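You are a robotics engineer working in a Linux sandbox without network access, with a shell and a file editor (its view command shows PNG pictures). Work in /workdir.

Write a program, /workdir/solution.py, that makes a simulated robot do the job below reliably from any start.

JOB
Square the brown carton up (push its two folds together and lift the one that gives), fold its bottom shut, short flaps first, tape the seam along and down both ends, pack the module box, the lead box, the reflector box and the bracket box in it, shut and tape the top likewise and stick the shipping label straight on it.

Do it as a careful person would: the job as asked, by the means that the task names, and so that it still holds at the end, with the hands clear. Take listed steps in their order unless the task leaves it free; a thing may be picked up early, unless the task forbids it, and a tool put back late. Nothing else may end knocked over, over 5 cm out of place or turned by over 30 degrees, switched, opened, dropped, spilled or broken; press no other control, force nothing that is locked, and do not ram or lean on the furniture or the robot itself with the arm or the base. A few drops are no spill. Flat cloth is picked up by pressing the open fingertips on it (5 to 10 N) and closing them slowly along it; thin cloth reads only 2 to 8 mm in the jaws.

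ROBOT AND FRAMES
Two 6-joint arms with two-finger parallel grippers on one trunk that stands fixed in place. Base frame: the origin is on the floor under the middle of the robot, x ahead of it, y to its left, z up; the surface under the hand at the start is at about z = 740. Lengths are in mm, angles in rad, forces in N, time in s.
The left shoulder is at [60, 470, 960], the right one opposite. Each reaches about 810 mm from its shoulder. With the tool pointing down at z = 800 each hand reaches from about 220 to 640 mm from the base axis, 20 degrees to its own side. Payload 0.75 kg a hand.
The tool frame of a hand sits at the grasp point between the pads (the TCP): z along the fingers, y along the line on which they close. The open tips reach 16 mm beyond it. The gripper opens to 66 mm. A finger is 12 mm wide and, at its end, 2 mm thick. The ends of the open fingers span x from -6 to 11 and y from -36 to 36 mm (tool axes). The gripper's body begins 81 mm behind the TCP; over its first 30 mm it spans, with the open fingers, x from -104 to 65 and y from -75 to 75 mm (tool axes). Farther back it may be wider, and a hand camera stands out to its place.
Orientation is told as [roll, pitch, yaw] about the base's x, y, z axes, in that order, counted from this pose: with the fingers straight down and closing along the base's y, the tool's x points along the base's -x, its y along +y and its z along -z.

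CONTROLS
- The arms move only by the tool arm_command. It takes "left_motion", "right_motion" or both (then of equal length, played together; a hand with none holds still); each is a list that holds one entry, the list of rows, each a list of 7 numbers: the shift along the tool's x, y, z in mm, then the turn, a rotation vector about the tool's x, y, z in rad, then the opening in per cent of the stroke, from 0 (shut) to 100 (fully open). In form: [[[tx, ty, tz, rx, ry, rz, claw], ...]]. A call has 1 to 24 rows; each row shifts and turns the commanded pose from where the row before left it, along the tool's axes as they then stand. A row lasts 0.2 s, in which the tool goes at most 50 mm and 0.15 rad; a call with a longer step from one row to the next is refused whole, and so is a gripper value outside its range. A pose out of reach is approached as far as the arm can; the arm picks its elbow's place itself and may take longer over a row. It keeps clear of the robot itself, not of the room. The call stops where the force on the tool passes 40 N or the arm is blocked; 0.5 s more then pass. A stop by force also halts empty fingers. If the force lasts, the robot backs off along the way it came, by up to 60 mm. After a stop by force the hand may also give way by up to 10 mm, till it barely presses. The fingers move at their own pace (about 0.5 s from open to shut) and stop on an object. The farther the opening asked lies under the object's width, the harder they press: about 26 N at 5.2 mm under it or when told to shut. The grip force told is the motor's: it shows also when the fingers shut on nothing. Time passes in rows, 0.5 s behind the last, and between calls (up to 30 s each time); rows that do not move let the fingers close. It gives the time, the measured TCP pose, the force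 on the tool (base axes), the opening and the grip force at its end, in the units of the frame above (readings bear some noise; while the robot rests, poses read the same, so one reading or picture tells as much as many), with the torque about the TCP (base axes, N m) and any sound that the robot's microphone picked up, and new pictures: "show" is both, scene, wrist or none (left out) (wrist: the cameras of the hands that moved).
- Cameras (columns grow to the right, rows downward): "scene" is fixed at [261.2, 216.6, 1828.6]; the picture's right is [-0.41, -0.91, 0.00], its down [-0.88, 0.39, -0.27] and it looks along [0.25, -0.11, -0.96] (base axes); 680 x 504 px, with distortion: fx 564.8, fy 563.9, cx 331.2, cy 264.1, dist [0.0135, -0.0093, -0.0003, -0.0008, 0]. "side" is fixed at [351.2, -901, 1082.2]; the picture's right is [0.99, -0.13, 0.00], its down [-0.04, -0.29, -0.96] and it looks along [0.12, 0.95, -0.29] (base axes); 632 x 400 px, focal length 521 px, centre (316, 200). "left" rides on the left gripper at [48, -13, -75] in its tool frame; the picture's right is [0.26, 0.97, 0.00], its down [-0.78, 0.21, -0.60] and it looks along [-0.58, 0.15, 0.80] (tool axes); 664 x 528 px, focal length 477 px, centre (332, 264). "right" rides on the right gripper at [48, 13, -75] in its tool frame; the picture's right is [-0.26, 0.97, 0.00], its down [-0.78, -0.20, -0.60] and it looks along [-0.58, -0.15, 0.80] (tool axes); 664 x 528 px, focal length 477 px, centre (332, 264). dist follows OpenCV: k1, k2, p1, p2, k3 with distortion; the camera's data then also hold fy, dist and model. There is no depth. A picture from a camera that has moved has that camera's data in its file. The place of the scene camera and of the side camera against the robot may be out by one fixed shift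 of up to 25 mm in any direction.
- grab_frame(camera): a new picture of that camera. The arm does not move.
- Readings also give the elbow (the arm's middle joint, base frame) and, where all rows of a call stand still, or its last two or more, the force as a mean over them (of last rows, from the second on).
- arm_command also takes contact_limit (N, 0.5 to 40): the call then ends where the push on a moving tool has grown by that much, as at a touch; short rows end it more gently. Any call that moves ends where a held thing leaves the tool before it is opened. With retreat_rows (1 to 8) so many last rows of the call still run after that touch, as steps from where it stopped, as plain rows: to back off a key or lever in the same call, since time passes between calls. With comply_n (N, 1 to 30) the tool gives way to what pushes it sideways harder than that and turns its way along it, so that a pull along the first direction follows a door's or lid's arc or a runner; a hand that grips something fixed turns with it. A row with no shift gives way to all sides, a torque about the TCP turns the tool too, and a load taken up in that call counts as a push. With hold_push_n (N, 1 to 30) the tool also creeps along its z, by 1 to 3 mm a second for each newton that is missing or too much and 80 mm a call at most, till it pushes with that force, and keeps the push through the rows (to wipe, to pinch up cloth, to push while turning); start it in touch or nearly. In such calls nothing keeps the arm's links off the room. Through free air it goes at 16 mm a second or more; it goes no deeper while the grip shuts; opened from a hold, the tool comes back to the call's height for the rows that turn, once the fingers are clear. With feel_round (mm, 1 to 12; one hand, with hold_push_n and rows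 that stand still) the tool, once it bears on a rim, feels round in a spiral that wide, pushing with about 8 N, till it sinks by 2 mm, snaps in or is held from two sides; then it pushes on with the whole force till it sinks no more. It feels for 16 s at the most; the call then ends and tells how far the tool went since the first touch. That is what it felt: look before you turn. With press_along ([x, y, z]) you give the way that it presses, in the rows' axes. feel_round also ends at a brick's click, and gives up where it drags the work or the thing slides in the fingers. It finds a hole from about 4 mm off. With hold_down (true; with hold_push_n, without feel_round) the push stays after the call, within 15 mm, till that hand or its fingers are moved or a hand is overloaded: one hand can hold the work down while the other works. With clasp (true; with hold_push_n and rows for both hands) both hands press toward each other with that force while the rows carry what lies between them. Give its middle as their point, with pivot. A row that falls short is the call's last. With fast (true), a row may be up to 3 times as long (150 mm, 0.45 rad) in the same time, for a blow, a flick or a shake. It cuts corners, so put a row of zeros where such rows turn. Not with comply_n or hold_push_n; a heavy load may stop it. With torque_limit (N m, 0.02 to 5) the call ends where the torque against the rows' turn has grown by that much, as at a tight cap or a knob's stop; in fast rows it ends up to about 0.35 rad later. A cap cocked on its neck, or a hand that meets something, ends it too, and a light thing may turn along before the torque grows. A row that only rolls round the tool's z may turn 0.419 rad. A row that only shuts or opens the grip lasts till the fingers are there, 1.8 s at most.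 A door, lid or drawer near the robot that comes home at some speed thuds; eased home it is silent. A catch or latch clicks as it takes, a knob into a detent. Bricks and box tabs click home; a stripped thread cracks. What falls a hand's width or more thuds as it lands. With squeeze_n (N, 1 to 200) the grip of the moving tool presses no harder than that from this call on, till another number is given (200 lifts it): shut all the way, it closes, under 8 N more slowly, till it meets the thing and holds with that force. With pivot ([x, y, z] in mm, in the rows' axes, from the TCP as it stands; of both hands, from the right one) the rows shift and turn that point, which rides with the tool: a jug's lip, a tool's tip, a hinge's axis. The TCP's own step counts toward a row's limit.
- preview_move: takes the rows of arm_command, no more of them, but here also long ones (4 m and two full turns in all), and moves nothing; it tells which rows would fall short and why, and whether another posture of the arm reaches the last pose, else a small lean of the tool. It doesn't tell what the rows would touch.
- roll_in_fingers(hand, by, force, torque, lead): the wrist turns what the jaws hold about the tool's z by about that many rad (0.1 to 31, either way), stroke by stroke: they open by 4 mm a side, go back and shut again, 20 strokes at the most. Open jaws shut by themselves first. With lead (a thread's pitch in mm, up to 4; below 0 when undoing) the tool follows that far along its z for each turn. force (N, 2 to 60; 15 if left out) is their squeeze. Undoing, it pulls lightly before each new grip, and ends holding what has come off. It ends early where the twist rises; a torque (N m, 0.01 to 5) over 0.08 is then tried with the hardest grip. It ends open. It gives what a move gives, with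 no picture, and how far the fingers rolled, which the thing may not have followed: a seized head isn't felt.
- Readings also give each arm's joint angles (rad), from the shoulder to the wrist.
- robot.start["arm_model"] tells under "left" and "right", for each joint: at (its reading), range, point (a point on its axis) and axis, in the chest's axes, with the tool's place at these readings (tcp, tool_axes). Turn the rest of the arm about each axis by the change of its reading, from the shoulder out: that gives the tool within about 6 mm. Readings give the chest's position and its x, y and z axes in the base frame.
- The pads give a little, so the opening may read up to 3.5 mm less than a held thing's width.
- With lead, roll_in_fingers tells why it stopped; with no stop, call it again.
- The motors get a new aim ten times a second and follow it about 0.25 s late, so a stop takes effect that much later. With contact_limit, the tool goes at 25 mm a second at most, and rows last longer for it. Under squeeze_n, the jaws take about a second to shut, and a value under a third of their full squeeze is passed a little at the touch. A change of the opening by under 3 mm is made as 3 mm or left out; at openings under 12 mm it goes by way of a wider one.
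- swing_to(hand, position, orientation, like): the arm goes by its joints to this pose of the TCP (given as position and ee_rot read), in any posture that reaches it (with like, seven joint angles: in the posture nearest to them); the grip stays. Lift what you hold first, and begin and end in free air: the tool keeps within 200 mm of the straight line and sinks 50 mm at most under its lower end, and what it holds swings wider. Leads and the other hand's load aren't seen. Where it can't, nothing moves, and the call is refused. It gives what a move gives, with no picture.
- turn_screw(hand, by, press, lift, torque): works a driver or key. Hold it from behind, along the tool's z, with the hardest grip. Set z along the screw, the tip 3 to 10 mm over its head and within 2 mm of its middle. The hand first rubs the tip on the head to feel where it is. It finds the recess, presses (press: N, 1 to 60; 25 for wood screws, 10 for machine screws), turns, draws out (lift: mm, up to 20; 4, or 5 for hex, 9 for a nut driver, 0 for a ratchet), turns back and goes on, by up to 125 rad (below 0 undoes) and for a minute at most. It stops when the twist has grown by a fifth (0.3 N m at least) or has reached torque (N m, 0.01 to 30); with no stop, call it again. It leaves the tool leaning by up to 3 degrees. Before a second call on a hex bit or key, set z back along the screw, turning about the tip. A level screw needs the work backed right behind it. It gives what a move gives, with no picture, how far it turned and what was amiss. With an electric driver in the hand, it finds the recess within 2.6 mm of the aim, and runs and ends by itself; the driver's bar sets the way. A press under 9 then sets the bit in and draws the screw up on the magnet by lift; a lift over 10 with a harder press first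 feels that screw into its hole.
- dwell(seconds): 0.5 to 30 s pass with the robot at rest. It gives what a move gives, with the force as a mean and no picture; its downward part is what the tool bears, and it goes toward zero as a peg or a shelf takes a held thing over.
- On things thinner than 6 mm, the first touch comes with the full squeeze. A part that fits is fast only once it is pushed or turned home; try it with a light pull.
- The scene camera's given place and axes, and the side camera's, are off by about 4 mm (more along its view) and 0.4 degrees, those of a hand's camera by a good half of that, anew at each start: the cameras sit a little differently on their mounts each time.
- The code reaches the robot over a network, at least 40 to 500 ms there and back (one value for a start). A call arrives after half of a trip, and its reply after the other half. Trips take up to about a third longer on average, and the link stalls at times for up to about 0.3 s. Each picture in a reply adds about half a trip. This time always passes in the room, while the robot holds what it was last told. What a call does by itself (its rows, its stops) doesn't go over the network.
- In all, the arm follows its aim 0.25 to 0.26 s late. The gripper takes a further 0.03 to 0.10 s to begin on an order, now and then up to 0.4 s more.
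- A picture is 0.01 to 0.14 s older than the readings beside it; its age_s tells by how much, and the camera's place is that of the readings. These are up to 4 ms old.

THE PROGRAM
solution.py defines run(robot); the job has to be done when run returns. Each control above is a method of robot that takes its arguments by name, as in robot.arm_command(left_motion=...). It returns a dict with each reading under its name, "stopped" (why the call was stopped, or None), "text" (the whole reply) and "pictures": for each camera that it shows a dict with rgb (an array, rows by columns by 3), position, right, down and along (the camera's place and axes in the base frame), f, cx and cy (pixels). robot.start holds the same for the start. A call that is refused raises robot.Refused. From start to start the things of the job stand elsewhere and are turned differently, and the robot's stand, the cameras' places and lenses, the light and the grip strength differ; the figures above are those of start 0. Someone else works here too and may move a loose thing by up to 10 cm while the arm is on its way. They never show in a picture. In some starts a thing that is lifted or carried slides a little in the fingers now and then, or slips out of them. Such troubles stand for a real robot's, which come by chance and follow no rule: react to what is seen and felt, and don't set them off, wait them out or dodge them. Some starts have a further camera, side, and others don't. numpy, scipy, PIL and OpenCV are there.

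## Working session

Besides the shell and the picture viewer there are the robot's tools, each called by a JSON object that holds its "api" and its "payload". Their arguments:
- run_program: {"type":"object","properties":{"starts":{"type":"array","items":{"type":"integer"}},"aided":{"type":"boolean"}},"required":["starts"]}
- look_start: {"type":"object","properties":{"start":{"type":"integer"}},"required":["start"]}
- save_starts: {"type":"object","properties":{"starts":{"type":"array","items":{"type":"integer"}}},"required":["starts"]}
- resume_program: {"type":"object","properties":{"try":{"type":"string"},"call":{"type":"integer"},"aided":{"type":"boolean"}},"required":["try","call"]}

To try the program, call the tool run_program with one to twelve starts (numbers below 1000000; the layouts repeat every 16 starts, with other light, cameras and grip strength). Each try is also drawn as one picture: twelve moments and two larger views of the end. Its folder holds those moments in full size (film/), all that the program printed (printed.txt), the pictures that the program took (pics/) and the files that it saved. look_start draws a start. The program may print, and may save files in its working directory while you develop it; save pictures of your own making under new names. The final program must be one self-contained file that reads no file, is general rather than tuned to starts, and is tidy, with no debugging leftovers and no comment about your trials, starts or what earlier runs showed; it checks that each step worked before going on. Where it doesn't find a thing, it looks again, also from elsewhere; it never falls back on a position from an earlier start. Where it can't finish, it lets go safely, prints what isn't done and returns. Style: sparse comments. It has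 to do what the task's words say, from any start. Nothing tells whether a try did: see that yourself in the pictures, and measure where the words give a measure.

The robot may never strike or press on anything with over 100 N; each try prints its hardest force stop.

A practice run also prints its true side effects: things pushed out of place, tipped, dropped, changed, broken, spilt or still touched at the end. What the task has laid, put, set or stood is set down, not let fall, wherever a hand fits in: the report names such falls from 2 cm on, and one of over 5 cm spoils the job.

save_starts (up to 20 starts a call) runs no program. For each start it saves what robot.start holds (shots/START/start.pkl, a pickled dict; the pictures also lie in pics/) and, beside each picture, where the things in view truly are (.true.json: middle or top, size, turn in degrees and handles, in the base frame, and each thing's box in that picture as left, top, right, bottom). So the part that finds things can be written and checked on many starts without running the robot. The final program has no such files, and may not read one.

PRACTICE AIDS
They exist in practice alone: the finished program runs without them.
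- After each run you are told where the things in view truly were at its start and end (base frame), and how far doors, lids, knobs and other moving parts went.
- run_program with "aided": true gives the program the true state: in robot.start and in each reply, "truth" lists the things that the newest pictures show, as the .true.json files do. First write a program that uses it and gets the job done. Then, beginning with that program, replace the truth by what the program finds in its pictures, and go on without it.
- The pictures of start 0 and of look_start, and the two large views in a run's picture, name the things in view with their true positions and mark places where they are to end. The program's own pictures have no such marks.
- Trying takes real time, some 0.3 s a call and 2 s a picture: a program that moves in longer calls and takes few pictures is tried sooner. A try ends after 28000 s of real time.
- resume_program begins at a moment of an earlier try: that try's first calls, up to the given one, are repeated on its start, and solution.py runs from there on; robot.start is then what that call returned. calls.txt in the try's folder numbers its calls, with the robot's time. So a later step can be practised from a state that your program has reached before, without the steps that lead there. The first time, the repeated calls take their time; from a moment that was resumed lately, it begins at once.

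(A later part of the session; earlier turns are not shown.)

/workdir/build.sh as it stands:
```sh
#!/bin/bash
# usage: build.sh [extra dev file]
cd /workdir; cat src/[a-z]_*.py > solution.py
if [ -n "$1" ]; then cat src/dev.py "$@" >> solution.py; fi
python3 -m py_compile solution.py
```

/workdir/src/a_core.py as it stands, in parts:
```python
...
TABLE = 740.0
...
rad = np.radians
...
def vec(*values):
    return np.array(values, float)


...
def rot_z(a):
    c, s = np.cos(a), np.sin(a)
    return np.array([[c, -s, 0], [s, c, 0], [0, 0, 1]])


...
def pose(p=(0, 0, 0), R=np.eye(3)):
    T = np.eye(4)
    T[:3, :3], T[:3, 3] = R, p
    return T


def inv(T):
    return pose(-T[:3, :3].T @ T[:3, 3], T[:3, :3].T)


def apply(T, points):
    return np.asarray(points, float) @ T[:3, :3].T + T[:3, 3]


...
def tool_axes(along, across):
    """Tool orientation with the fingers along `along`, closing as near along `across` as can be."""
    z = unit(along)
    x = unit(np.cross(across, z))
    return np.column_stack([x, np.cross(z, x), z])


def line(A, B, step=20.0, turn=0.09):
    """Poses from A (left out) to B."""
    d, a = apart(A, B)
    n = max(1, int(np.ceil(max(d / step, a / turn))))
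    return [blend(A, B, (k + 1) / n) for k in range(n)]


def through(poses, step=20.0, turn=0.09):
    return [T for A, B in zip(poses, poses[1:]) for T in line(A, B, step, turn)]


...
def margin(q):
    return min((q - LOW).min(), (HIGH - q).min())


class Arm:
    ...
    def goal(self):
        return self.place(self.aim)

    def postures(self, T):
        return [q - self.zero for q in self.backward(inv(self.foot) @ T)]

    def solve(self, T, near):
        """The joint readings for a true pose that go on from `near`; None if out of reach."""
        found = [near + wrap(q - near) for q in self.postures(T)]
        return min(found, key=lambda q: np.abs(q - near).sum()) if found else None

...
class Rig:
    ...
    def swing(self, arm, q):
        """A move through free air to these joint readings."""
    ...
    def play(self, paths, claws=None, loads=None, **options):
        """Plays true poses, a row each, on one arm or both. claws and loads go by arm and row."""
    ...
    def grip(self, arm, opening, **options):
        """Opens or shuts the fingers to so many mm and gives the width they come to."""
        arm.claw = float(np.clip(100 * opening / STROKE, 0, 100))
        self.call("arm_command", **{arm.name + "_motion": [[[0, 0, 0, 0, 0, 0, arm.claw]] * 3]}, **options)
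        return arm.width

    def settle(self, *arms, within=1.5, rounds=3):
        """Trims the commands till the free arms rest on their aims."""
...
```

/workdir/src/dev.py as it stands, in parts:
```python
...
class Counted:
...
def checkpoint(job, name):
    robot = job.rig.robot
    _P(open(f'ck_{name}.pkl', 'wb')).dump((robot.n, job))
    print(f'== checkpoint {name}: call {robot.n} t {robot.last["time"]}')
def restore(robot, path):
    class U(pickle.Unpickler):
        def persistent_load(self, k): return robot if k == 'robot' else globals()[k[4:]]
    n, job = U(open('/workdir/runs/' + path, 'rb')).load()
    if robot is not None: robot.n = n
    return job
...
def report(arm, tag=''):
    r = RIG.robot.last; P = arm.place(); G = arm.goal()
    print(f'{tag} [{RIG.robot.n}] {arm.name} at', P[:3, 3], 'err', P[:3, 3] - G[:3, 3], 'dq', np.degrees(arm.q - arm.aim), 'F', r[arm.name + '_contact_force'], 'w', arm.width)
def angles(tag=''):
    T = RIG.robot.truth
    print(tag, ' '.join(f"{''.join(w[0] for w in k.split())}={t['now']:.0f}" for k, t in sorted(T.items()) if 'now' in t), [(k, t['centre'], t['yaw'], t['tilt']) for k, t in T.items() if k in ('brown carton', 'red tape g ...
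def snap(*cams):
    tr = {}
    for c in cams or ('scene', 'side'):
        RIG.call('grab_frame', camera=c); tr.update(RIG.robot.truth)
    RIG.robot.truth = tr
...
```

View /workdir/tmp/m.png

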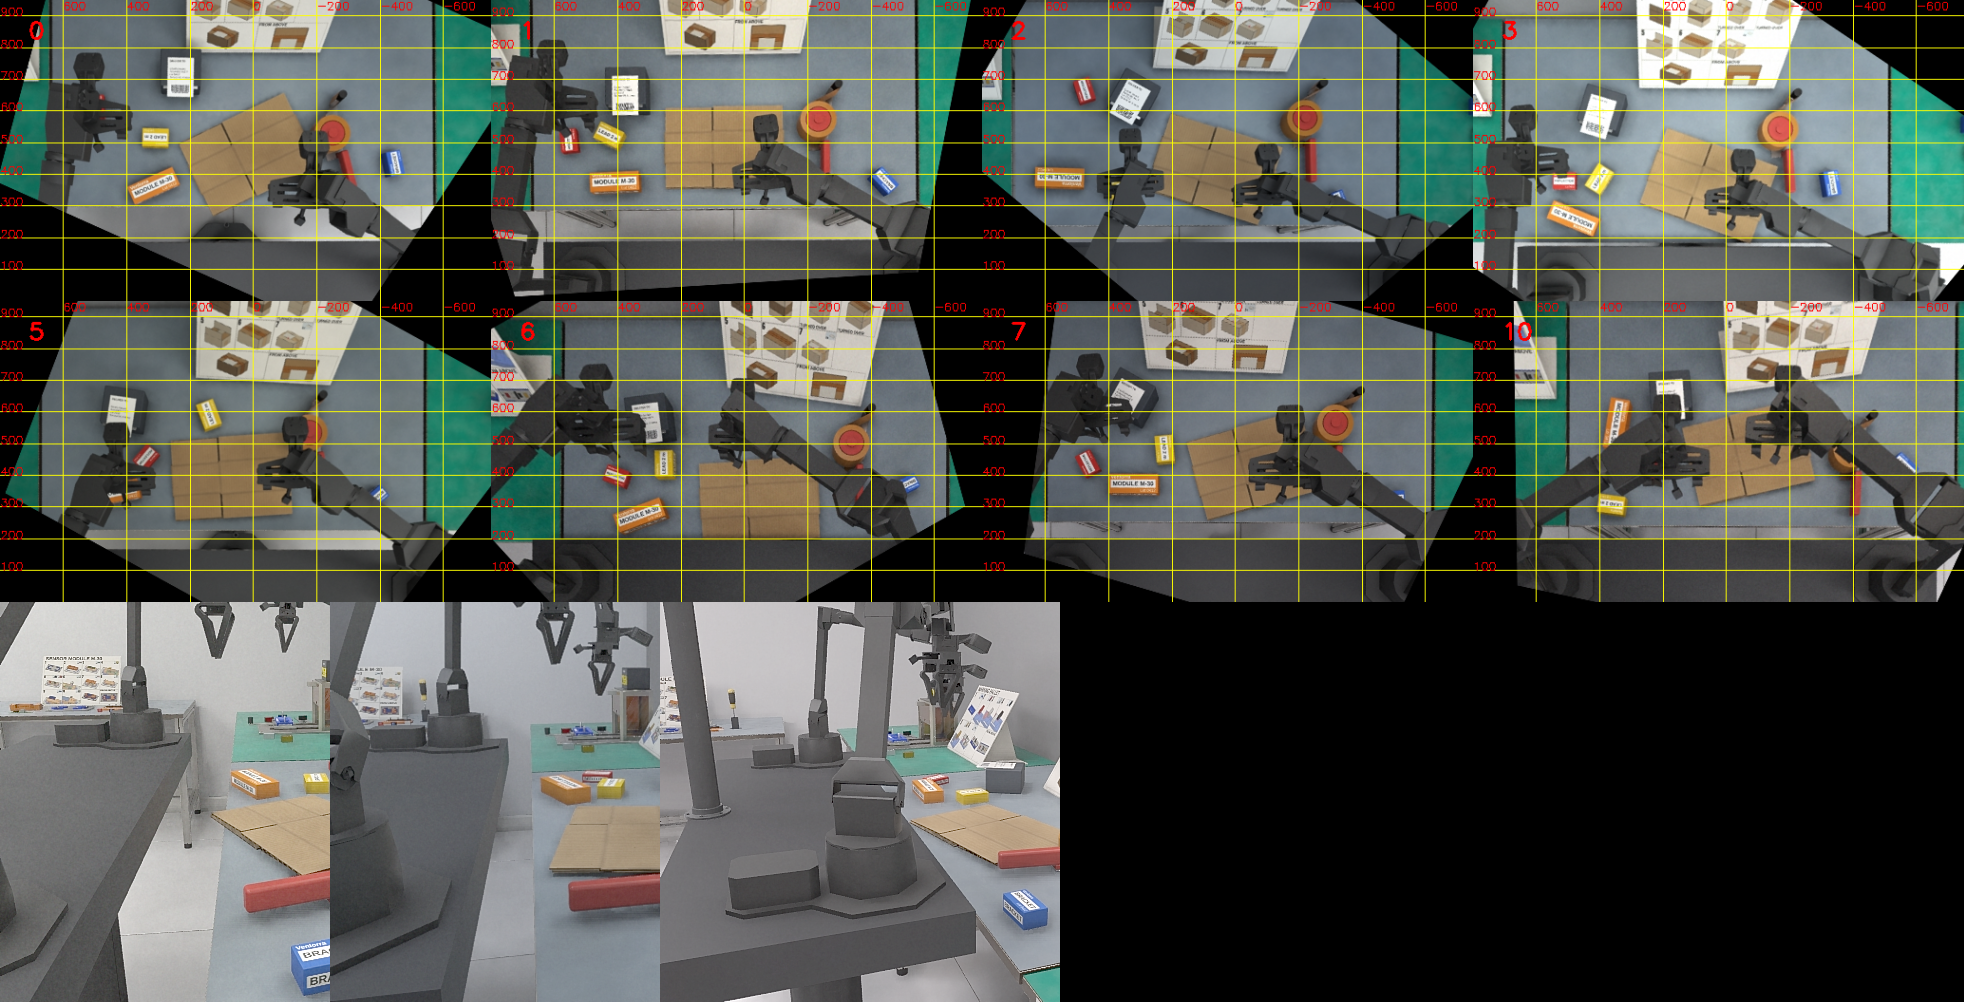

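```bash
cd /workdir
cat > src/d_room.py <<'E'


# ---------------------------------------------------------------- room to move

class Solid:
    """A box about the origin of T, its upright edges rounded off by `radius`."""

    def __init__(self, T, size, radius=0.0):
        self.T, self.size, self.radius = T, vec(*size), radius

    def distance(self, points):
        d = np.abs(apply(inv(self.T), points)) - self.size / 2
        flat = d[..., :2] + self.radius
        side = np.linalg.norm(np.maximum(flat, 0), axis=-1) + np.minimum(flat.max(-1), 0) - self.radius
        d = np.stack([side, d[..., 2]], -1)
        return np.linalg.norm(np.maximum(d, 0), axis=-1) + np.minimum(d.max(-1), 0)


def block(xs, ys, zs, spacing=22):
    axes = [np.linspace(a, b, 2 + int(abs(b - a) / spacing)) for a, b in (xs, ys, zs)]
    return np.stack(np.meshgrid(*axes), -1).reshape(-1, 3)


BODY = np.vstack([block((-21, 21), (-76, 76), (-98, -75)), block((24, 64), (-24, 24), (-92, -73)),
                  block((-108, -40), (-22, 22), (-136, -99)), block((-38, 30), (-25, 25), (-215, -110), 35)])
PLATE = Solid(pose((-20, 0, 808)), (400, 1300, 50))
TOP = Solid(pose((600, 0, TABLE - 50)), (1000, 3000, 100))
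TIP = vec(3, 0, 16)


def finger_points(opening, beyond=0.0):
    """Points on both fingers, leaving out the last `beyond` mm."""
    points = []
    for back in np.linspace(beyond, 66, 6):
        t = back / 66
        for x in (-3 - 23 * t, 3, 9 + 18 * t):
            for y in (opening / 2 + 8 * t, opening / 2 + 2.5 + 27 * t):
                points += [(x, y, 16 - back), (x, -y, 16 - back)]
    return np.array(points)


def room(poses, points, solids):
    """The least distance between the solids and these points of a tool at these poses."""
    P = np.vstack([apply(T, points) for T in poses])
    return min((solid.distance(P).min() for solid in solids), default=1e3)


def fingertip(frame, point, along, across, tip=TIP):
    """The tool pose that has its tip at a point of the frame."""
    R = tool_axes(along, across)
    return frame @ pose(vec(*point) - R @ tip, R)


def posture_for(arm, poses, near=None):
    """The posture at the first pose from which the arm passes through them all with most to spare."""
    best = (-1.0, None)
    for first in arm.postures(poses[0]):
        q, spare = first, 1.0
        for T in poses:
            last, q = q, arm.solve(T, q)
            if q is None:
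                spare = -1.0
                break
            spare = min(spare, margin(q), 0.6 * (q[2] - 0.33), 0.9 - np.abs(q - last).max())
        if near is not None:
            spare -= 0.01 * np.abs(first - near).sum()
        if spare > best[0]:
            best = (spare, first)
    return best


ROLLER, BLADE, ROLL = vec(142, -50, 0), vec(130.5, -24.5, 0), vec(37, 9.5, 0)
HANDLE = vec(-88.5, -18, 0)


def gun_solids(T):
    return [Solid(T @ pose(ROLL), (106, 106, 58), 53), Solid(T @ pose(HANDLE), (130, 22, 34)),
            Solid(T @ pose(ROLLER), (24, 24, 54), 12), Solid(T @ pose((112, -22, 0), rot_z(-0.9)), (75, 28, 52))]
E
cat >> src/dev.py <<'E'
def true_solids(off, skip=()):
    out = []
    for k, t in RIG.robot.truth.items():
        if k in skip or 'size' not in t or 'centre' not in t or k == 'brown carton': continue
        T = pose(vec(*t['centre']) + off, rot_z(rad(t['yaw'])))
        out += gun_solids(T) if 'gun' in k else [Solid(T, t['size'])]
    return out
E
cat > tmp/e7.py <<'E'
def run(robot):
    global RIG
    robot = Counted(robot); job = restore(robot, '008_start13/ck_cal.pkl'); RIG = rig = job.rig
    L, R = rig.left, rig.right; F = job.frame
    snap(); job.off = vec(-1.3, 2.5, 0); S = true_solids(job.off)
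    X = -30
    def lt(y, z, a=25): return fingertip(F, (X, y, z), (0, -np.sin(rad(a)), -np.cos(rad(a))), (0, 1, 0))
    def rt(y, z, a): return fingertip(F, (X, y, z), (0, np.sin(rad(a)), -np.cos(rad(a))), (0, 1, 0), vec(3, 2, 16))
    pts = np.vstack([BODY, finger_points(0)])
    print(room([lt(120,0)], pts, S), room([rt(-270,0,15)], pts, S))
    rig.swing(L, best(L, lt(120, 80))); rig.grip(L, 0); rig.swing(R, best(R, rt(-270, 80, 15))); rig.grip(R, 0)
    rig.play({L: line(L.goal(), lt(120, 8)), R: line(R.goal(), rt(-270, 8, 15))}); rig.settle(L, R); report(L); report(R)
    rig.play({L: through([L.goal(), lt(120, 0), lt(112, 0)], 4), R: through([R.goal(), rt(-270, 2, 15), rt(-254, 2, 15)], 5)}); report(L); report(R)
    snap(); angles()
    def arc(psi):
        r = np.interp(psi, [0, 40], [144, 132]); a = np.interp(psi, [3, 50], [15, 60])
        return rt(-110 - r * np.cos(rad(psi)), 2 + r * np.sin(rad(psi)), a)
    for a, b in [(0, 14), (14, 40), (40, 65)]:
        rig.play({R: [arc(p) for p in np.arange(a + 1, b + .1, 1 if a == 0 else 2)]}); report(L); report(R); snap(); angles()
    rig.play({R: [arc(p) for p in np.arange(62, 29, -3)]}); snap(); angles('back')
    rig.play({R: [arc(p) for p in np.arange(32, 66, 3)]}); snap(); angles()
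    checkpoint(job, 'half')
E
./build.sh tmp/e7.py
```

```text
(no output)
```

{"api": "resume_program", "payload": {"try": "008_start13", "call": 53, "aided": true}}

```text
start 13: the program ran to its end; ended at 101 s after 28 calls; force stops 1, the hardest at 40 N; side effects: wp carton left is still touched; wp carton right bottom is still touched; picture: runs/011_start13/film.png
truly, at the start (base frame, mm): brown carton middle [425.0, 55.0, 742.0], turned -90.0 degrees; module box middle [305.0, 272.0, 758.0], turned -105.0 degrees; brown carton inside top [380.0, 55.0, 818.0], turned -90.0 degrees; lead box middle [445.0, 244.0, 755.0], turned 174.0 degrees; reflector box middle [401.0, 463.0, 751.0], turned 10.0 degrees; bracket box middle [419.0, -461.0, 756.0], turned 79.0 degrees; shipping label middle [555.0, 270.0, 815.0], turned -90.0 degrees; brown carton back bottom flap middle [336.0, -95.0, 751.0], turned to 0.0 degrees (shut 90.0, open 0.0); brown carton front bottom flap middle [336.0, 55.0, 742.0], turned to 0.0 degrees (shut 90.0, open 0.0); brown carton right bottom flap middle [340.0, -130.0, 744.0], turned to -0.0 degrees (shut 90.0, open 0.0); brown carton left bottom flap middle [340.0, 90.0, 748.0], turned to 0.0 degrees (shut 90.0, open 0.0); label feeder middle [581.0, 270.0, 777.0], turned -90.0 degrees; brown carton back wall middle [425.0, -95.0, 751.0], turned to 178.0 degrees (shut 90.0, open 0.0); brown carton right wall middle [425.0, -130.0, 744.0], turned to 2.0 degrees (shut 90.0, open 0.0); brown carton left wall middle [425.0, 90.0, 748.0], turned to 2.0 degrees (shut 90.0, open 0.0); brown carton back top flap middle [514.0, -95.0, 751.0], turned to 0.0 degrees (shut 90.0, open 0.0)
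truly, at the end (base frame, mm): brown carton middle [434.0, 74.0, 794.0], turned -88.0 degrees; module box middle [305.0, 272.0, 758.0], turned -105.0 degrees; brown carton inside top [388.0, 110.0, 862.0], turned -88.0 degrees; lead box middle [445.0, 244.0, 755.0], turned 174.0 degrees; reflector box middle [401.0, 463.0, 751.0], turned 10.0 degrees; bracket box middle [419.0, -461.0, 756.0], turned 79.0 degrees; shipping label middle [555.0, 270.0, 815.0], turned -90.0 degrees; brown carton right wall middle [438.0, -87.0, 885.0], turned to 2.0 degrees (shut 90.0, open 0.0); brown carton right bottom flap middle [353.0, -89.0, 885.0], turned to -0.1 degrees (shut 90.0, open 0.0); brown carton back wall middle [437.0, -53.0, 874.0], turned to 178.0 degrees (shut 90.0, open 0.0); brown carton left wall middle [433.0, 108.0, 783.0], turned to 2.0 degrees (shut 90.0, open 0.0); brown carton back bottom flap middle [349.0, -56.0, 874.0], turned to 0.1 degrees (shut 90.0, open 0.0); brown carton left bottom flap middle [348.0, 106.0, 783.0], turned to 0.0 degrees (shut 90.0, open 0.0); brown carton right top flap middle [523.0, -85.0, 884.0], turned to -0.0 degrees (shut 90.0, open 0.0); brown carton front bottom flap middle [345.0, 72.0, 794.0], turned to -0.0 degrees (shut 90.0, open 0.0); brown carton left top flap middle [518.0, 110.0, 783.0], turned to 0.0 degrees (shut 90.0, open 0.0)
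truly, parts that move: brown carton back bottom flap turns from 90 (shut) to 0 (open) degrees: 0 at the start, 0 to 0.1 on the way, 0.1 at the end; brown carton front bottom flap turns from 90 (shut) to 0 (open) degrees: 0 at the start, 0 to 0 on the way, -0 at the end; brown carton right bottom flap turns from 90 (shut) to 0 (open) degrees: -0 at the start, -0.1 to -0 on the way, -0.1 at the end; brown carton left bottom flap turns from 90 (shut) to 0 (open) degrees: 0 at the start, 0 to 0 on the way, 0 at the end; brown carton back wall turns from 90 (shut) to 0 (open) degrees: 178 at the start, 178 to 178 on the way, 178 at the end; brown carton right wall turns from 90 (shut) to 0 (open) degrees: 2 at the start, 2 to 2 on the way, 2 at the end; brown carton left wall turns from 90 (shut) to 0 (open) degrees: 2 at the start, 2 to 2 on the way, 2 at the end; brown carton back top flap turns from 90 (shut) to 0 (open) degrees: 0 at the start, 0 to 0 on the way, 0 at the end
7.667951047584324 111.53409988400334
 [63] left at [396.1 184.5 762. ] err [-0.2  0.3 -0.5] dq [ 0.   0.   0.  -0.2 -0.1  0.1] F [-5.2, 3.6, 2.9] w 0.0
 [63] right at [ 397.6 -219.4  760.8] err [ 0.  -0.7 -2.1] dq [-0.2  0.3  0.1  0.7 -0.3 -0.8] F [-1.8, 0.0, -2.7] w 0.0
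 [64] left at [400.5 177.5 754.2] err [ 4.1  1.3 -0.3] dq [-0.3  0.2 -0.4 -0.4 -0.3  0. ] F [-4.6, 7.0, 2.5] w 0.0
 [64] right at [ 401.8 -205.7  758.1] err [ 4.3 -3.   1.1] dq [-0.7 -0.1 -0.1  0.3  0.  -1.2] F [-5.8, -6.8, 2.2] w 0.0
 bbf=0 btf=0 bw=178 fbf=0 lbf=0 ltf=0 lw=2 rbf=-0 rw=2 [('red tape gun', [454.0, -310.0, 769.0], 0.0, 0)]
 [67] left at [400.8 177.5 754.3] err [ 4.4  1.3 -0.2] dq [-0.3  0.2 -0.4 -0.6 -0.3  0. ] F [-7.6, 10.5, 8.9] w 0.0
 [67] right at [ 400.9 -206.2  786.1] err [ 3.4 -9.3 -3.3] dq [-1.2  0.3  0.2 -0.8  0.1 -0.3] F [7.5, -4.8, -5.3] w 0.0
 bbf=0 btf=0 bw=178 fbf=0 lbf=0 ltf=0 lw=2 rbf=-0 rtf=-0 rw=2 [('red tape gun', [454.0, -310.0, 769.0], 0.0, 0)]
 [70] left at [402.4 181.1 753.7] err [ 6.   4.9 -0.8] dq [-0.8  0.2 -0.4 -0.9 -0.1  0.7] F [-8.2, 17.5, 14.7] w 0.0
 [70] right at [ 418.6 -200.2  831.5] err [ 21.2 -31.3  -2.6] dq [-4.5 -0.4  0.4 -1.5 -1.  -1.1] F [-0.3, -32.4, 7.9] w 0.0
 bbf=0 bw=178 fbf=0 ftf=0 lbf=0 ltf=0 lw=2 rbf=-0 rtf=-0 rw=2 [('red tape gun', [454.0, -310.0, 769.0], 0.0, 0)]
stopped: stopped in row 7 (right hand): the force on the tool passed its limit at 40 N (the readings are from after the stop); the commanded pose is now the measured one
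 [73] left at [403.  180.5 754.3] err [ 6.7  4.4 -0.2] dq [-0.8  0.2 -0.4 -0.6 -0.2  0.4] F [-1.2, -0.1, -0.3] w 0.0
 [73] right at [ 416.2 -176.4  849.3] err [0. 0. 0.] dq [0. 0. 0. 0. 0. 0.] F [-0.8, -0.7, -0.6] w 0.0
 bbf=0 btf=0 bw=178 fbf=-0 lbf=0 ltf=0 lw=2 rbf=-0 rtf=-0 rw=2 [('red tape gun', [454.0, -310.0, 769.0], 0.0, 0), ('brown carton', [434.0, 64.0, 778.0], -87.0, 19)]
back bbf=0 bw=178 fbf=-0 lbf=0 ltf=0 lw=2 rbf=-0 rtf=-0 rw=2 [('brown carton', [433.0, 66.0, 775.0], -89.0, 17), ('red tape gun', [454.0, -310.0, 769.0], 0.0, 0)]
 bbf=0 bw=178 fbf=-0 lbf=0 ltf=0 lw=2 rbf=-0 rtf=-0 rw=2 [('brown carton', [434.0, 74.0, 794.0], -88.0, 28)]
== checkpoint half: call 81 t 100.6
```

```bash
cd /workdir; ls; cat build.sh; wc -l src/*.py; ls runs
```

```text
__pycache__
build.sh
pics
runs
shots
solution.py
src
start0
tmp
#!/bin/bash
# usage: build.sh [extra dev file]
cd /workdir; cat src/[a-z]_*.py > solution.py
if [ -n "$1" ]; then cat src/dev.py "$@" >> solution.py; fi
python3 -m py_compile solution.py
  347 src/a_core.py
   90 src/b_vision.py
  158 src/c_calib.py
   78 src/d_room.py
   63 src/dev.py
   45 src/kin.py
  781 total
002_start1
003_start1
004_start1
005_start1
005_start13
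005_start17
006_start4
006_start8
007_start1
007_start6
008_start13
009_start13
010_start13
011_start13
```

```bash
cd /workdir; cat src/a_core.py
```

```text
"""Squares up, tapes, packs, shuts and labels the shipping carton with two soft arms."""
import cv2
import numpy as np
from scipy.ndimage import gaussian_filter1d
from scipy.optimize import least_squares
from scipy.spatial.transform import Rotation

TABLE = 740.0
EX, EY, EZ = np.eye(3)
DOWN = np.diag([-1.0, 1.0, -1.0])
rad = np.radians


class Failed(Exception):
    """A step could not be done."""


# ---------------------------------------------------------------- geometry

def vec(*values):
    return np.array(values, float)


def unit(v):
    return np.asarray(v, float) / np.linalg.norm(v)


def wrap(angle, period=2 * np.pi):
    return (angle + period / 2) % period - period / 2


def rot_x(a):
    c, s = np.cos(a), np.sin(a)
    return np.array([[1, 0, 0], [0, c, -s], [0, s, c]])


def rot_y(a):
    c, s = np.cos(a), np.sin(a)
    return np.array([[c, 0, s], [0, 1, 0], [-s, 0, c]])


def rot_z(a):
    c, s = np.cos(a), np.sin(a)
    return np.array([[c, -s, 0], [s, c, 0], [0, 0, 1]])


def from_rotvec(v):
    return cv2.Rodrigues(np.array(v, float))[0]


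def to_rotvec(R):
    return Rotation.from_matrix(R).as_rotvec()


def pose(p=(0, 0, 0), R=np.eye(3)):
    T = np.eye(4)
    T[:3, :3], T[:3, 3] = R, p
    return T


def inv(T):
    return pose(-T[:3, :3].T @ T[:3, 3], T[:3, :3].T)


def apply(T, points):
    return np.asarray(points, float) @ T[:3, :3].T + T[:3, 3]


def shifted(T, d):
    return pose(T[:3, 3] + d, T[:3, :3])


def nudged(T, x):
    """T moved by x[:3] and turned about its own origin by x[3:], both in base axes."""
    return pose(T[:3, 3] + x[:3], from_rotvec(x[3:6]) @ T[:3, :3])


def planar(x, y, yaw, z=TABLE):
    return pose((x, y, z), rot_z(yaw))


def heading(T):
    return np.arctan2(T[1, 0], T[0, 0])


def blend(A, B, t):
    turn = to_rotvec(A[:3, :3].T @ B[:3, :3])
    return pose(A[:3, 3] + t * (B[:3, 3] - A[:3, 3]), A[:3, :3] @ from_rotvec(t * turn))


def apart(A, B):
    return np.linalg.norm(A[:3, 3] - B[:3, 3]), np.linalg.norm(to_rotvec(A[:3, :3].T @ B[:3, :3]))


def tool_axes(along, across):
    """Tool orientation with the fingers along `along`, closing as near along `across` as can be."""
    z = unit(along)
    x = unit(np.cross(across, z))
    return np.column_stack([x, np.cross(z, x), z])


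def line(A, B, step=20.0, turn=0.09):
    """Poses from A (left out) to B."""
    d, a = apart(A, B)
    n = max(1, int(np.ceil(max(d / step, a / turn))))
    return [blend(A, B, (k + 1) / n) for k in range(n)]


def through(poses, step=20.0, turn=0.09):
    return [T for A, B in zip(poses, poses[1:]) for T in line(A, B, step, turn)]


# ---------------------------------------------------------------- arms

UPPER, FORE, HAND, CRANK = 305.9, 300.0, 199.7, 0.1974
LOW = vec(-3.054, -1.815, 0.035, -3.054, -1.832, -3.054)
HIGH = vec(3.054, 1.221, 3.106, 3.054, 2.199, 3.054)
STROKE = 66.0
# mass (kg) of upper arm, forearm, wrist and hand
MASSES = (0.8, 0.85, 0.15, 0.75)
# joint stiffness in N m per rad
STIFFNESS = vec(60, 80, 110, 20, 30, 10)


def margin(q):
    return min((q - LOW).min(), (HIGH - q).min())


class Arm:
    """Kinematics of one arm, its calibration, and what it was last told."""

    def __init__(self, name, start):
        self.name = name
        self.side = 1 if name == "left" else -1
        model = start["arm_model"][name]
        self.shoulder = vec(*model["point"][1]) + start["chest position"]
        self.calibrate(np.zeros(18))
        self.read(start)
        self.q = np.delete(model["at"], 2)
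        self.aim, self.way, self.trim = self.q.copy(), np.zeros(6), np.zeros(6)
        self.told = self.forward(self.q)
        self.claw = 100.0
        self.mount = inv(self.told) @ camera_pose(start["pictures"][name])

    def calibrate(self, x):
        """x: joint zeros, shift and turn of the arm's foot, shift and turn of its camera."""
        self.zero = x[:6]
        self.foot = pose(self.shoulder + x[6:9], from_rotvec(x[9:12])) @ pose(-self.shoulder)
        self.lens = pose(x[12:15], from_rotvec(x[15:18]))

    def read(self, reply):
        self.q = np.delete(reply[self.name + "_joint angles"], 2)
        self.width = reply[self.name + "_gripper_width"]

    def links(self, q):
        """Joint axes, elbow, wrist and tool orientation of the nominal arm."""
        m = -self.side
        A = rot_z(m * q[0])
        B = A @ rot_y(q[1] + q[2])
        C = B @ rot_z(m * q[3])
        R = C @ rot_y(q[4]) @ rot_z(m * q[5])
        elbow = self.shoulder + UPPER * (A @ rot_y(q[1] + CRANK))[:, 2]
        axes = np.array([m * EZ, A[:, 1], A[:, 1], m * B[:, 2], C[:, 1], m * R[:, 2]])
        return axes, elbow, elbow + FORE * B[:, 2], R

    def forward(self, q):
        _, _, wrist, R = self.links(q)
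        return pose(wrist + HAND * R[:, 2], R)

    def backward(self, T):
        m = -self.side
        d = T[:3, 3] - HAND * T[:3, 2] - self.shoulder
        c = (d @ d - UPPER ** 2 - FORE ** 2) / (2 * UPPER * FORE)
        if abs(c) > 1:
            return []
        bend = np.arccos(c)
        lean = np.arctan2(np.hypot(d[0], d[1]), d[2]) - np.arctan2(FORE * np.sin(bend), UPPER + FORE * c)
        yaw = np.arctan2(d[1], d[0])
        M = (rot_z(yaw) @ rot_y(lean + bend)).T @ T[:3, :3]
        return [vec(m * yaw, lean - CRANK, bend + CRANK, m * np.arctan2(s * M[1, 2], s * M[0, 2]),
                    s * np.arccos(np.clip(M[2, 2], -1, 1)), m * np.arctan2(s * M[2, 1], -s * M[2, 0]))
                for s in (1, -1)]

    def place(self, q=None):
        """True pose of the tool at these joint readings."""
        return self.foot @ self.forward((self.q if q is None else q) + self.zero)

    def goal(self):
        return self.place(self.aim)

    def postures(self, T):
        return [q - self.zero for q in self.backward(inv(self.foot) @ T)]

    def solve(self, T, near):
        """The joint readings for a true pose that go on from `near`; None if out of reach."""
        found = [near + wrap(q - near) for q in self.postures(T)]
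        return min(found, key=lambda q: np.abs(q - near).sum()) if found else None

    def torque(self, q, force, point, first=5):
        """Joint torques (N m) from a force at a point carried by joint `first`."""
        axes, elbow, wrist, _ = self.links(q)
        centres = np.array([self.shoulder, self.shoulder, elbow, wrist, wrist, wrist])
        t = (axes * np.cross(point - centres, force)).sum(1) / 1000
        t[first + 1:] = 0
        return t

    def lag(self, q, way):
        """How far each joint rests from its command, by gravity and by friction against `way`."""
        _, elbow, wrist, R = self.links(q)
        centres = (0.3 * self.shoulder + 0.7 * elbow, 0.4 * elbow + 0.6 * wrist,
                   wrist + 40 * R[:, 2], wrist + R @ (-12, 0, 100))
        t = sum(self.torque(q, -9.81 * m * EZ, c, j) for m, c, j in zip(MASSES, centres, (1, 2, 4, 5)))
        sag = vec(0, 0.3 + 0.13 * t[1], 0.25, 0.55 * t[3], 0.5 * t[4], 0)
        return rad(sag - way * vec(0.17, 0.3 + 0.1 * t[1], 0.65, 0.2, 0.25, 0.2))

    def command_for(self, q, load=()):
        """Takes q as the next aim and gives the pose to tell; load lists (force, point in the tool)."""
        self.way = np.clip(self.way + (q - self.aim) / rad(0.25), -1, 1)
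        self.aim = q
        T = self.forward(q)
        bend = sum(self.torque(q, f, apply(T, p)) for f, p in load) / STIFFNESS
        told = q - self.lag(q, self.way) - bend + self.trim
        return np.clip(told, LOW + vec(0, 0, CRANK + 0.03, 0, 0, 0), HIGH)


def camera_pose(picture):
    return pose(picture["position"], Rotation.from_matrix(
        np.column_stack([picture["right"], picture["down"], picture["along"]])).as_matrix())


class Rig:
    """Moves the arms along true poses and takes calibrated pictures."""

    def __init__(self, robot):
        self.robot = robot
        self.left, self.right = Arm("left", robot.start), Arm("right", robot.start)
        self.arms = (self.left, self.right)
        self.loads = {arm.name: () for arm in self.arms}
        self.scene_error = np.zeros(6)
        self.white = {}

    def call(self, name, **arguments):
        reply = getattr(self.robot, name)(**arguments)
        if "left_position" in reply:
            for arm in self.arms:
                arm.read(reply)
        return reply

    def swing(self, arm, q):
        """A move through free air to these joint readings."""
        before = arm.aim, arm.way, arm.trim
        arm.trim = np.zeros(6)
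        told = arm.command_for(q, self.loads[arm.name])
        T = arm.forward(told)
        try:
            reply = self.call("swing_to", hand=arm.name, position=T[:3, 3].tolist(),
                              orientation=Rotation.from_matrix(T[:3, :3] @ DOWN).as_euler("xyz").tolist(),
                              like=np.insert(told, 2, 0).tolist())
        except self.robot.Refused:
            arm.aim, arm.way, arm.trim = before
            return False
        arm.told = T
        if reply["stopped"]:
            self.resume(arm)
        return not reply["stopped"]

    def resume(self, arm):
        """After a stop, the command lies where the tool has got to."""
        arm.aim, arm.way, arm.trim = arm.q.copy(), np.zeros(6), np.zeros(6)
        arm.told = arm.forward(arm.q)

    def play(self, paths, claws=None, loads=None, **options):
        """Plays true poses, a row each, on one arm or both. claws and loads go by arm and row."""
        n = max(len(path) for path in paths.values())
        told = {}
        for arm, path in paths.items():
            qs = [arm.aim]
            for T in list(path) + [path[-1]] * (n - len(path)):
                q = arm.solve(T, qs[-1])
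                if q is None or margin(q) < -0.03:
                    raise Failed(f"the {arm.name} hand cannot reach {T[:3, 3].round()}")
                qs.append(q)
            told[arm] = qs[1:]
        for arm, qs in told.items():
            extra = (loads or {}).get(arm, [()] * n)
            told[arm] = [arm.forward(arm.command_for(q, tuple(self.loads[arm.name]) + tuple(e)))
                         for q, e in zip(qs, extra)]
        rows = {arm: [] for arm in paths}
        for k in range(n):
            steps = [apart(arm.told, told[arm][k]) for arm in paths]
            parts = max(1, int(np.ceil(max(max(d / 48, a / 0.145) for d, a in steps))))
            for arm in paths:
                begin = arm.told
                if claws and arm in claws:
                    arm.claw = float(claws[arm][min(k, len(claws[arm]) - 1)])
                for j in range(parts):
                    T = blend(begin, told[arm][k], (j + 1) / parts)
                    D = inv(arm.told) @ T
                    rows[arm].append([*D[:3, 3].tolist(), *to_rotvec(D[:3, :3]).tolist(), arm.claw])
                    arm.told = T
        total = len(next(iter(rows.values())))
        size = int(np.ceil(total / np.ceil(total / 24)))
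        for k in range(0, total, size):
            reply = self.call("arm_command", **{arm.name + "_motion": [r[k:k + size]] for arm, r in rows.items()},
                              **options)
            if reply["stopped"]:
                print("stopped:", reply["stopped"])
                for arm in paths:
                    self.resume(arm)
                return False
        return True

    def move(self, arm, *poses, step=25.0, turn=0.1, claw=None):
        path = through([arm.goal(), *poses], step, turn)
        return self.play({arm: path}, None if claw is None else {arm: [claw]})

    def grip(self, arm, opening, **options):
        """Opens or shuts the fingers to so many mm and gives the width they come to."""
        arm.claw = float(np.clip(100 * opening / STROKE, 0, 100))
        self.call("arm_command", **{arm.name + "_motion": [[[0, 0, 0, 0, 0, 0, arm.claw]] * 3]}, **options)
        return arm.width

    def settle(self, *arms, within=1.5, rounds=3):
        """Trims the commands till the free arms rest on their aims."""
        for _ in range(rounds):
            off = [arm for arm in arms if apart(arm.place(), arm.goal())[0] > within]
            if not off:
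                break
            for arm in off:
                error = arm.aim - arm.q
                arm.trim = arm.trim + np.clip(error, -0.06, 0.06) * (error * arm.way > -rad(0.02))
                arm.way = np.where(error * arm.way > -rad(0.02), arm.way,
                                   np.clip(arm.way + error / rad(0.25), -1, 1))
            self.play({arm: [arm.goal()] for arm in off})

    def look(self, arm=None):
        """A picture from an arm's camera or, with no arm, from the scene camera."""
        name = arm.name if arm else "scene"
        picture = self.call("grab_frame", camera=name)["pictures"][name]
        view = View(picture, self.white.get(name))
        if arm:
            view.q = arm.solve(arm.foot @ view.T @ inv(arm.mount), arm.q + arm.zero - arm.zero)
            view.q = arm.q if view.q is None else view.q + arm.zero
            view.T = arm.place(view.q) @ arm.lens @ arm.mount
        else:
            view.T = nudged(view.T, self.scene_error)
        return view
```

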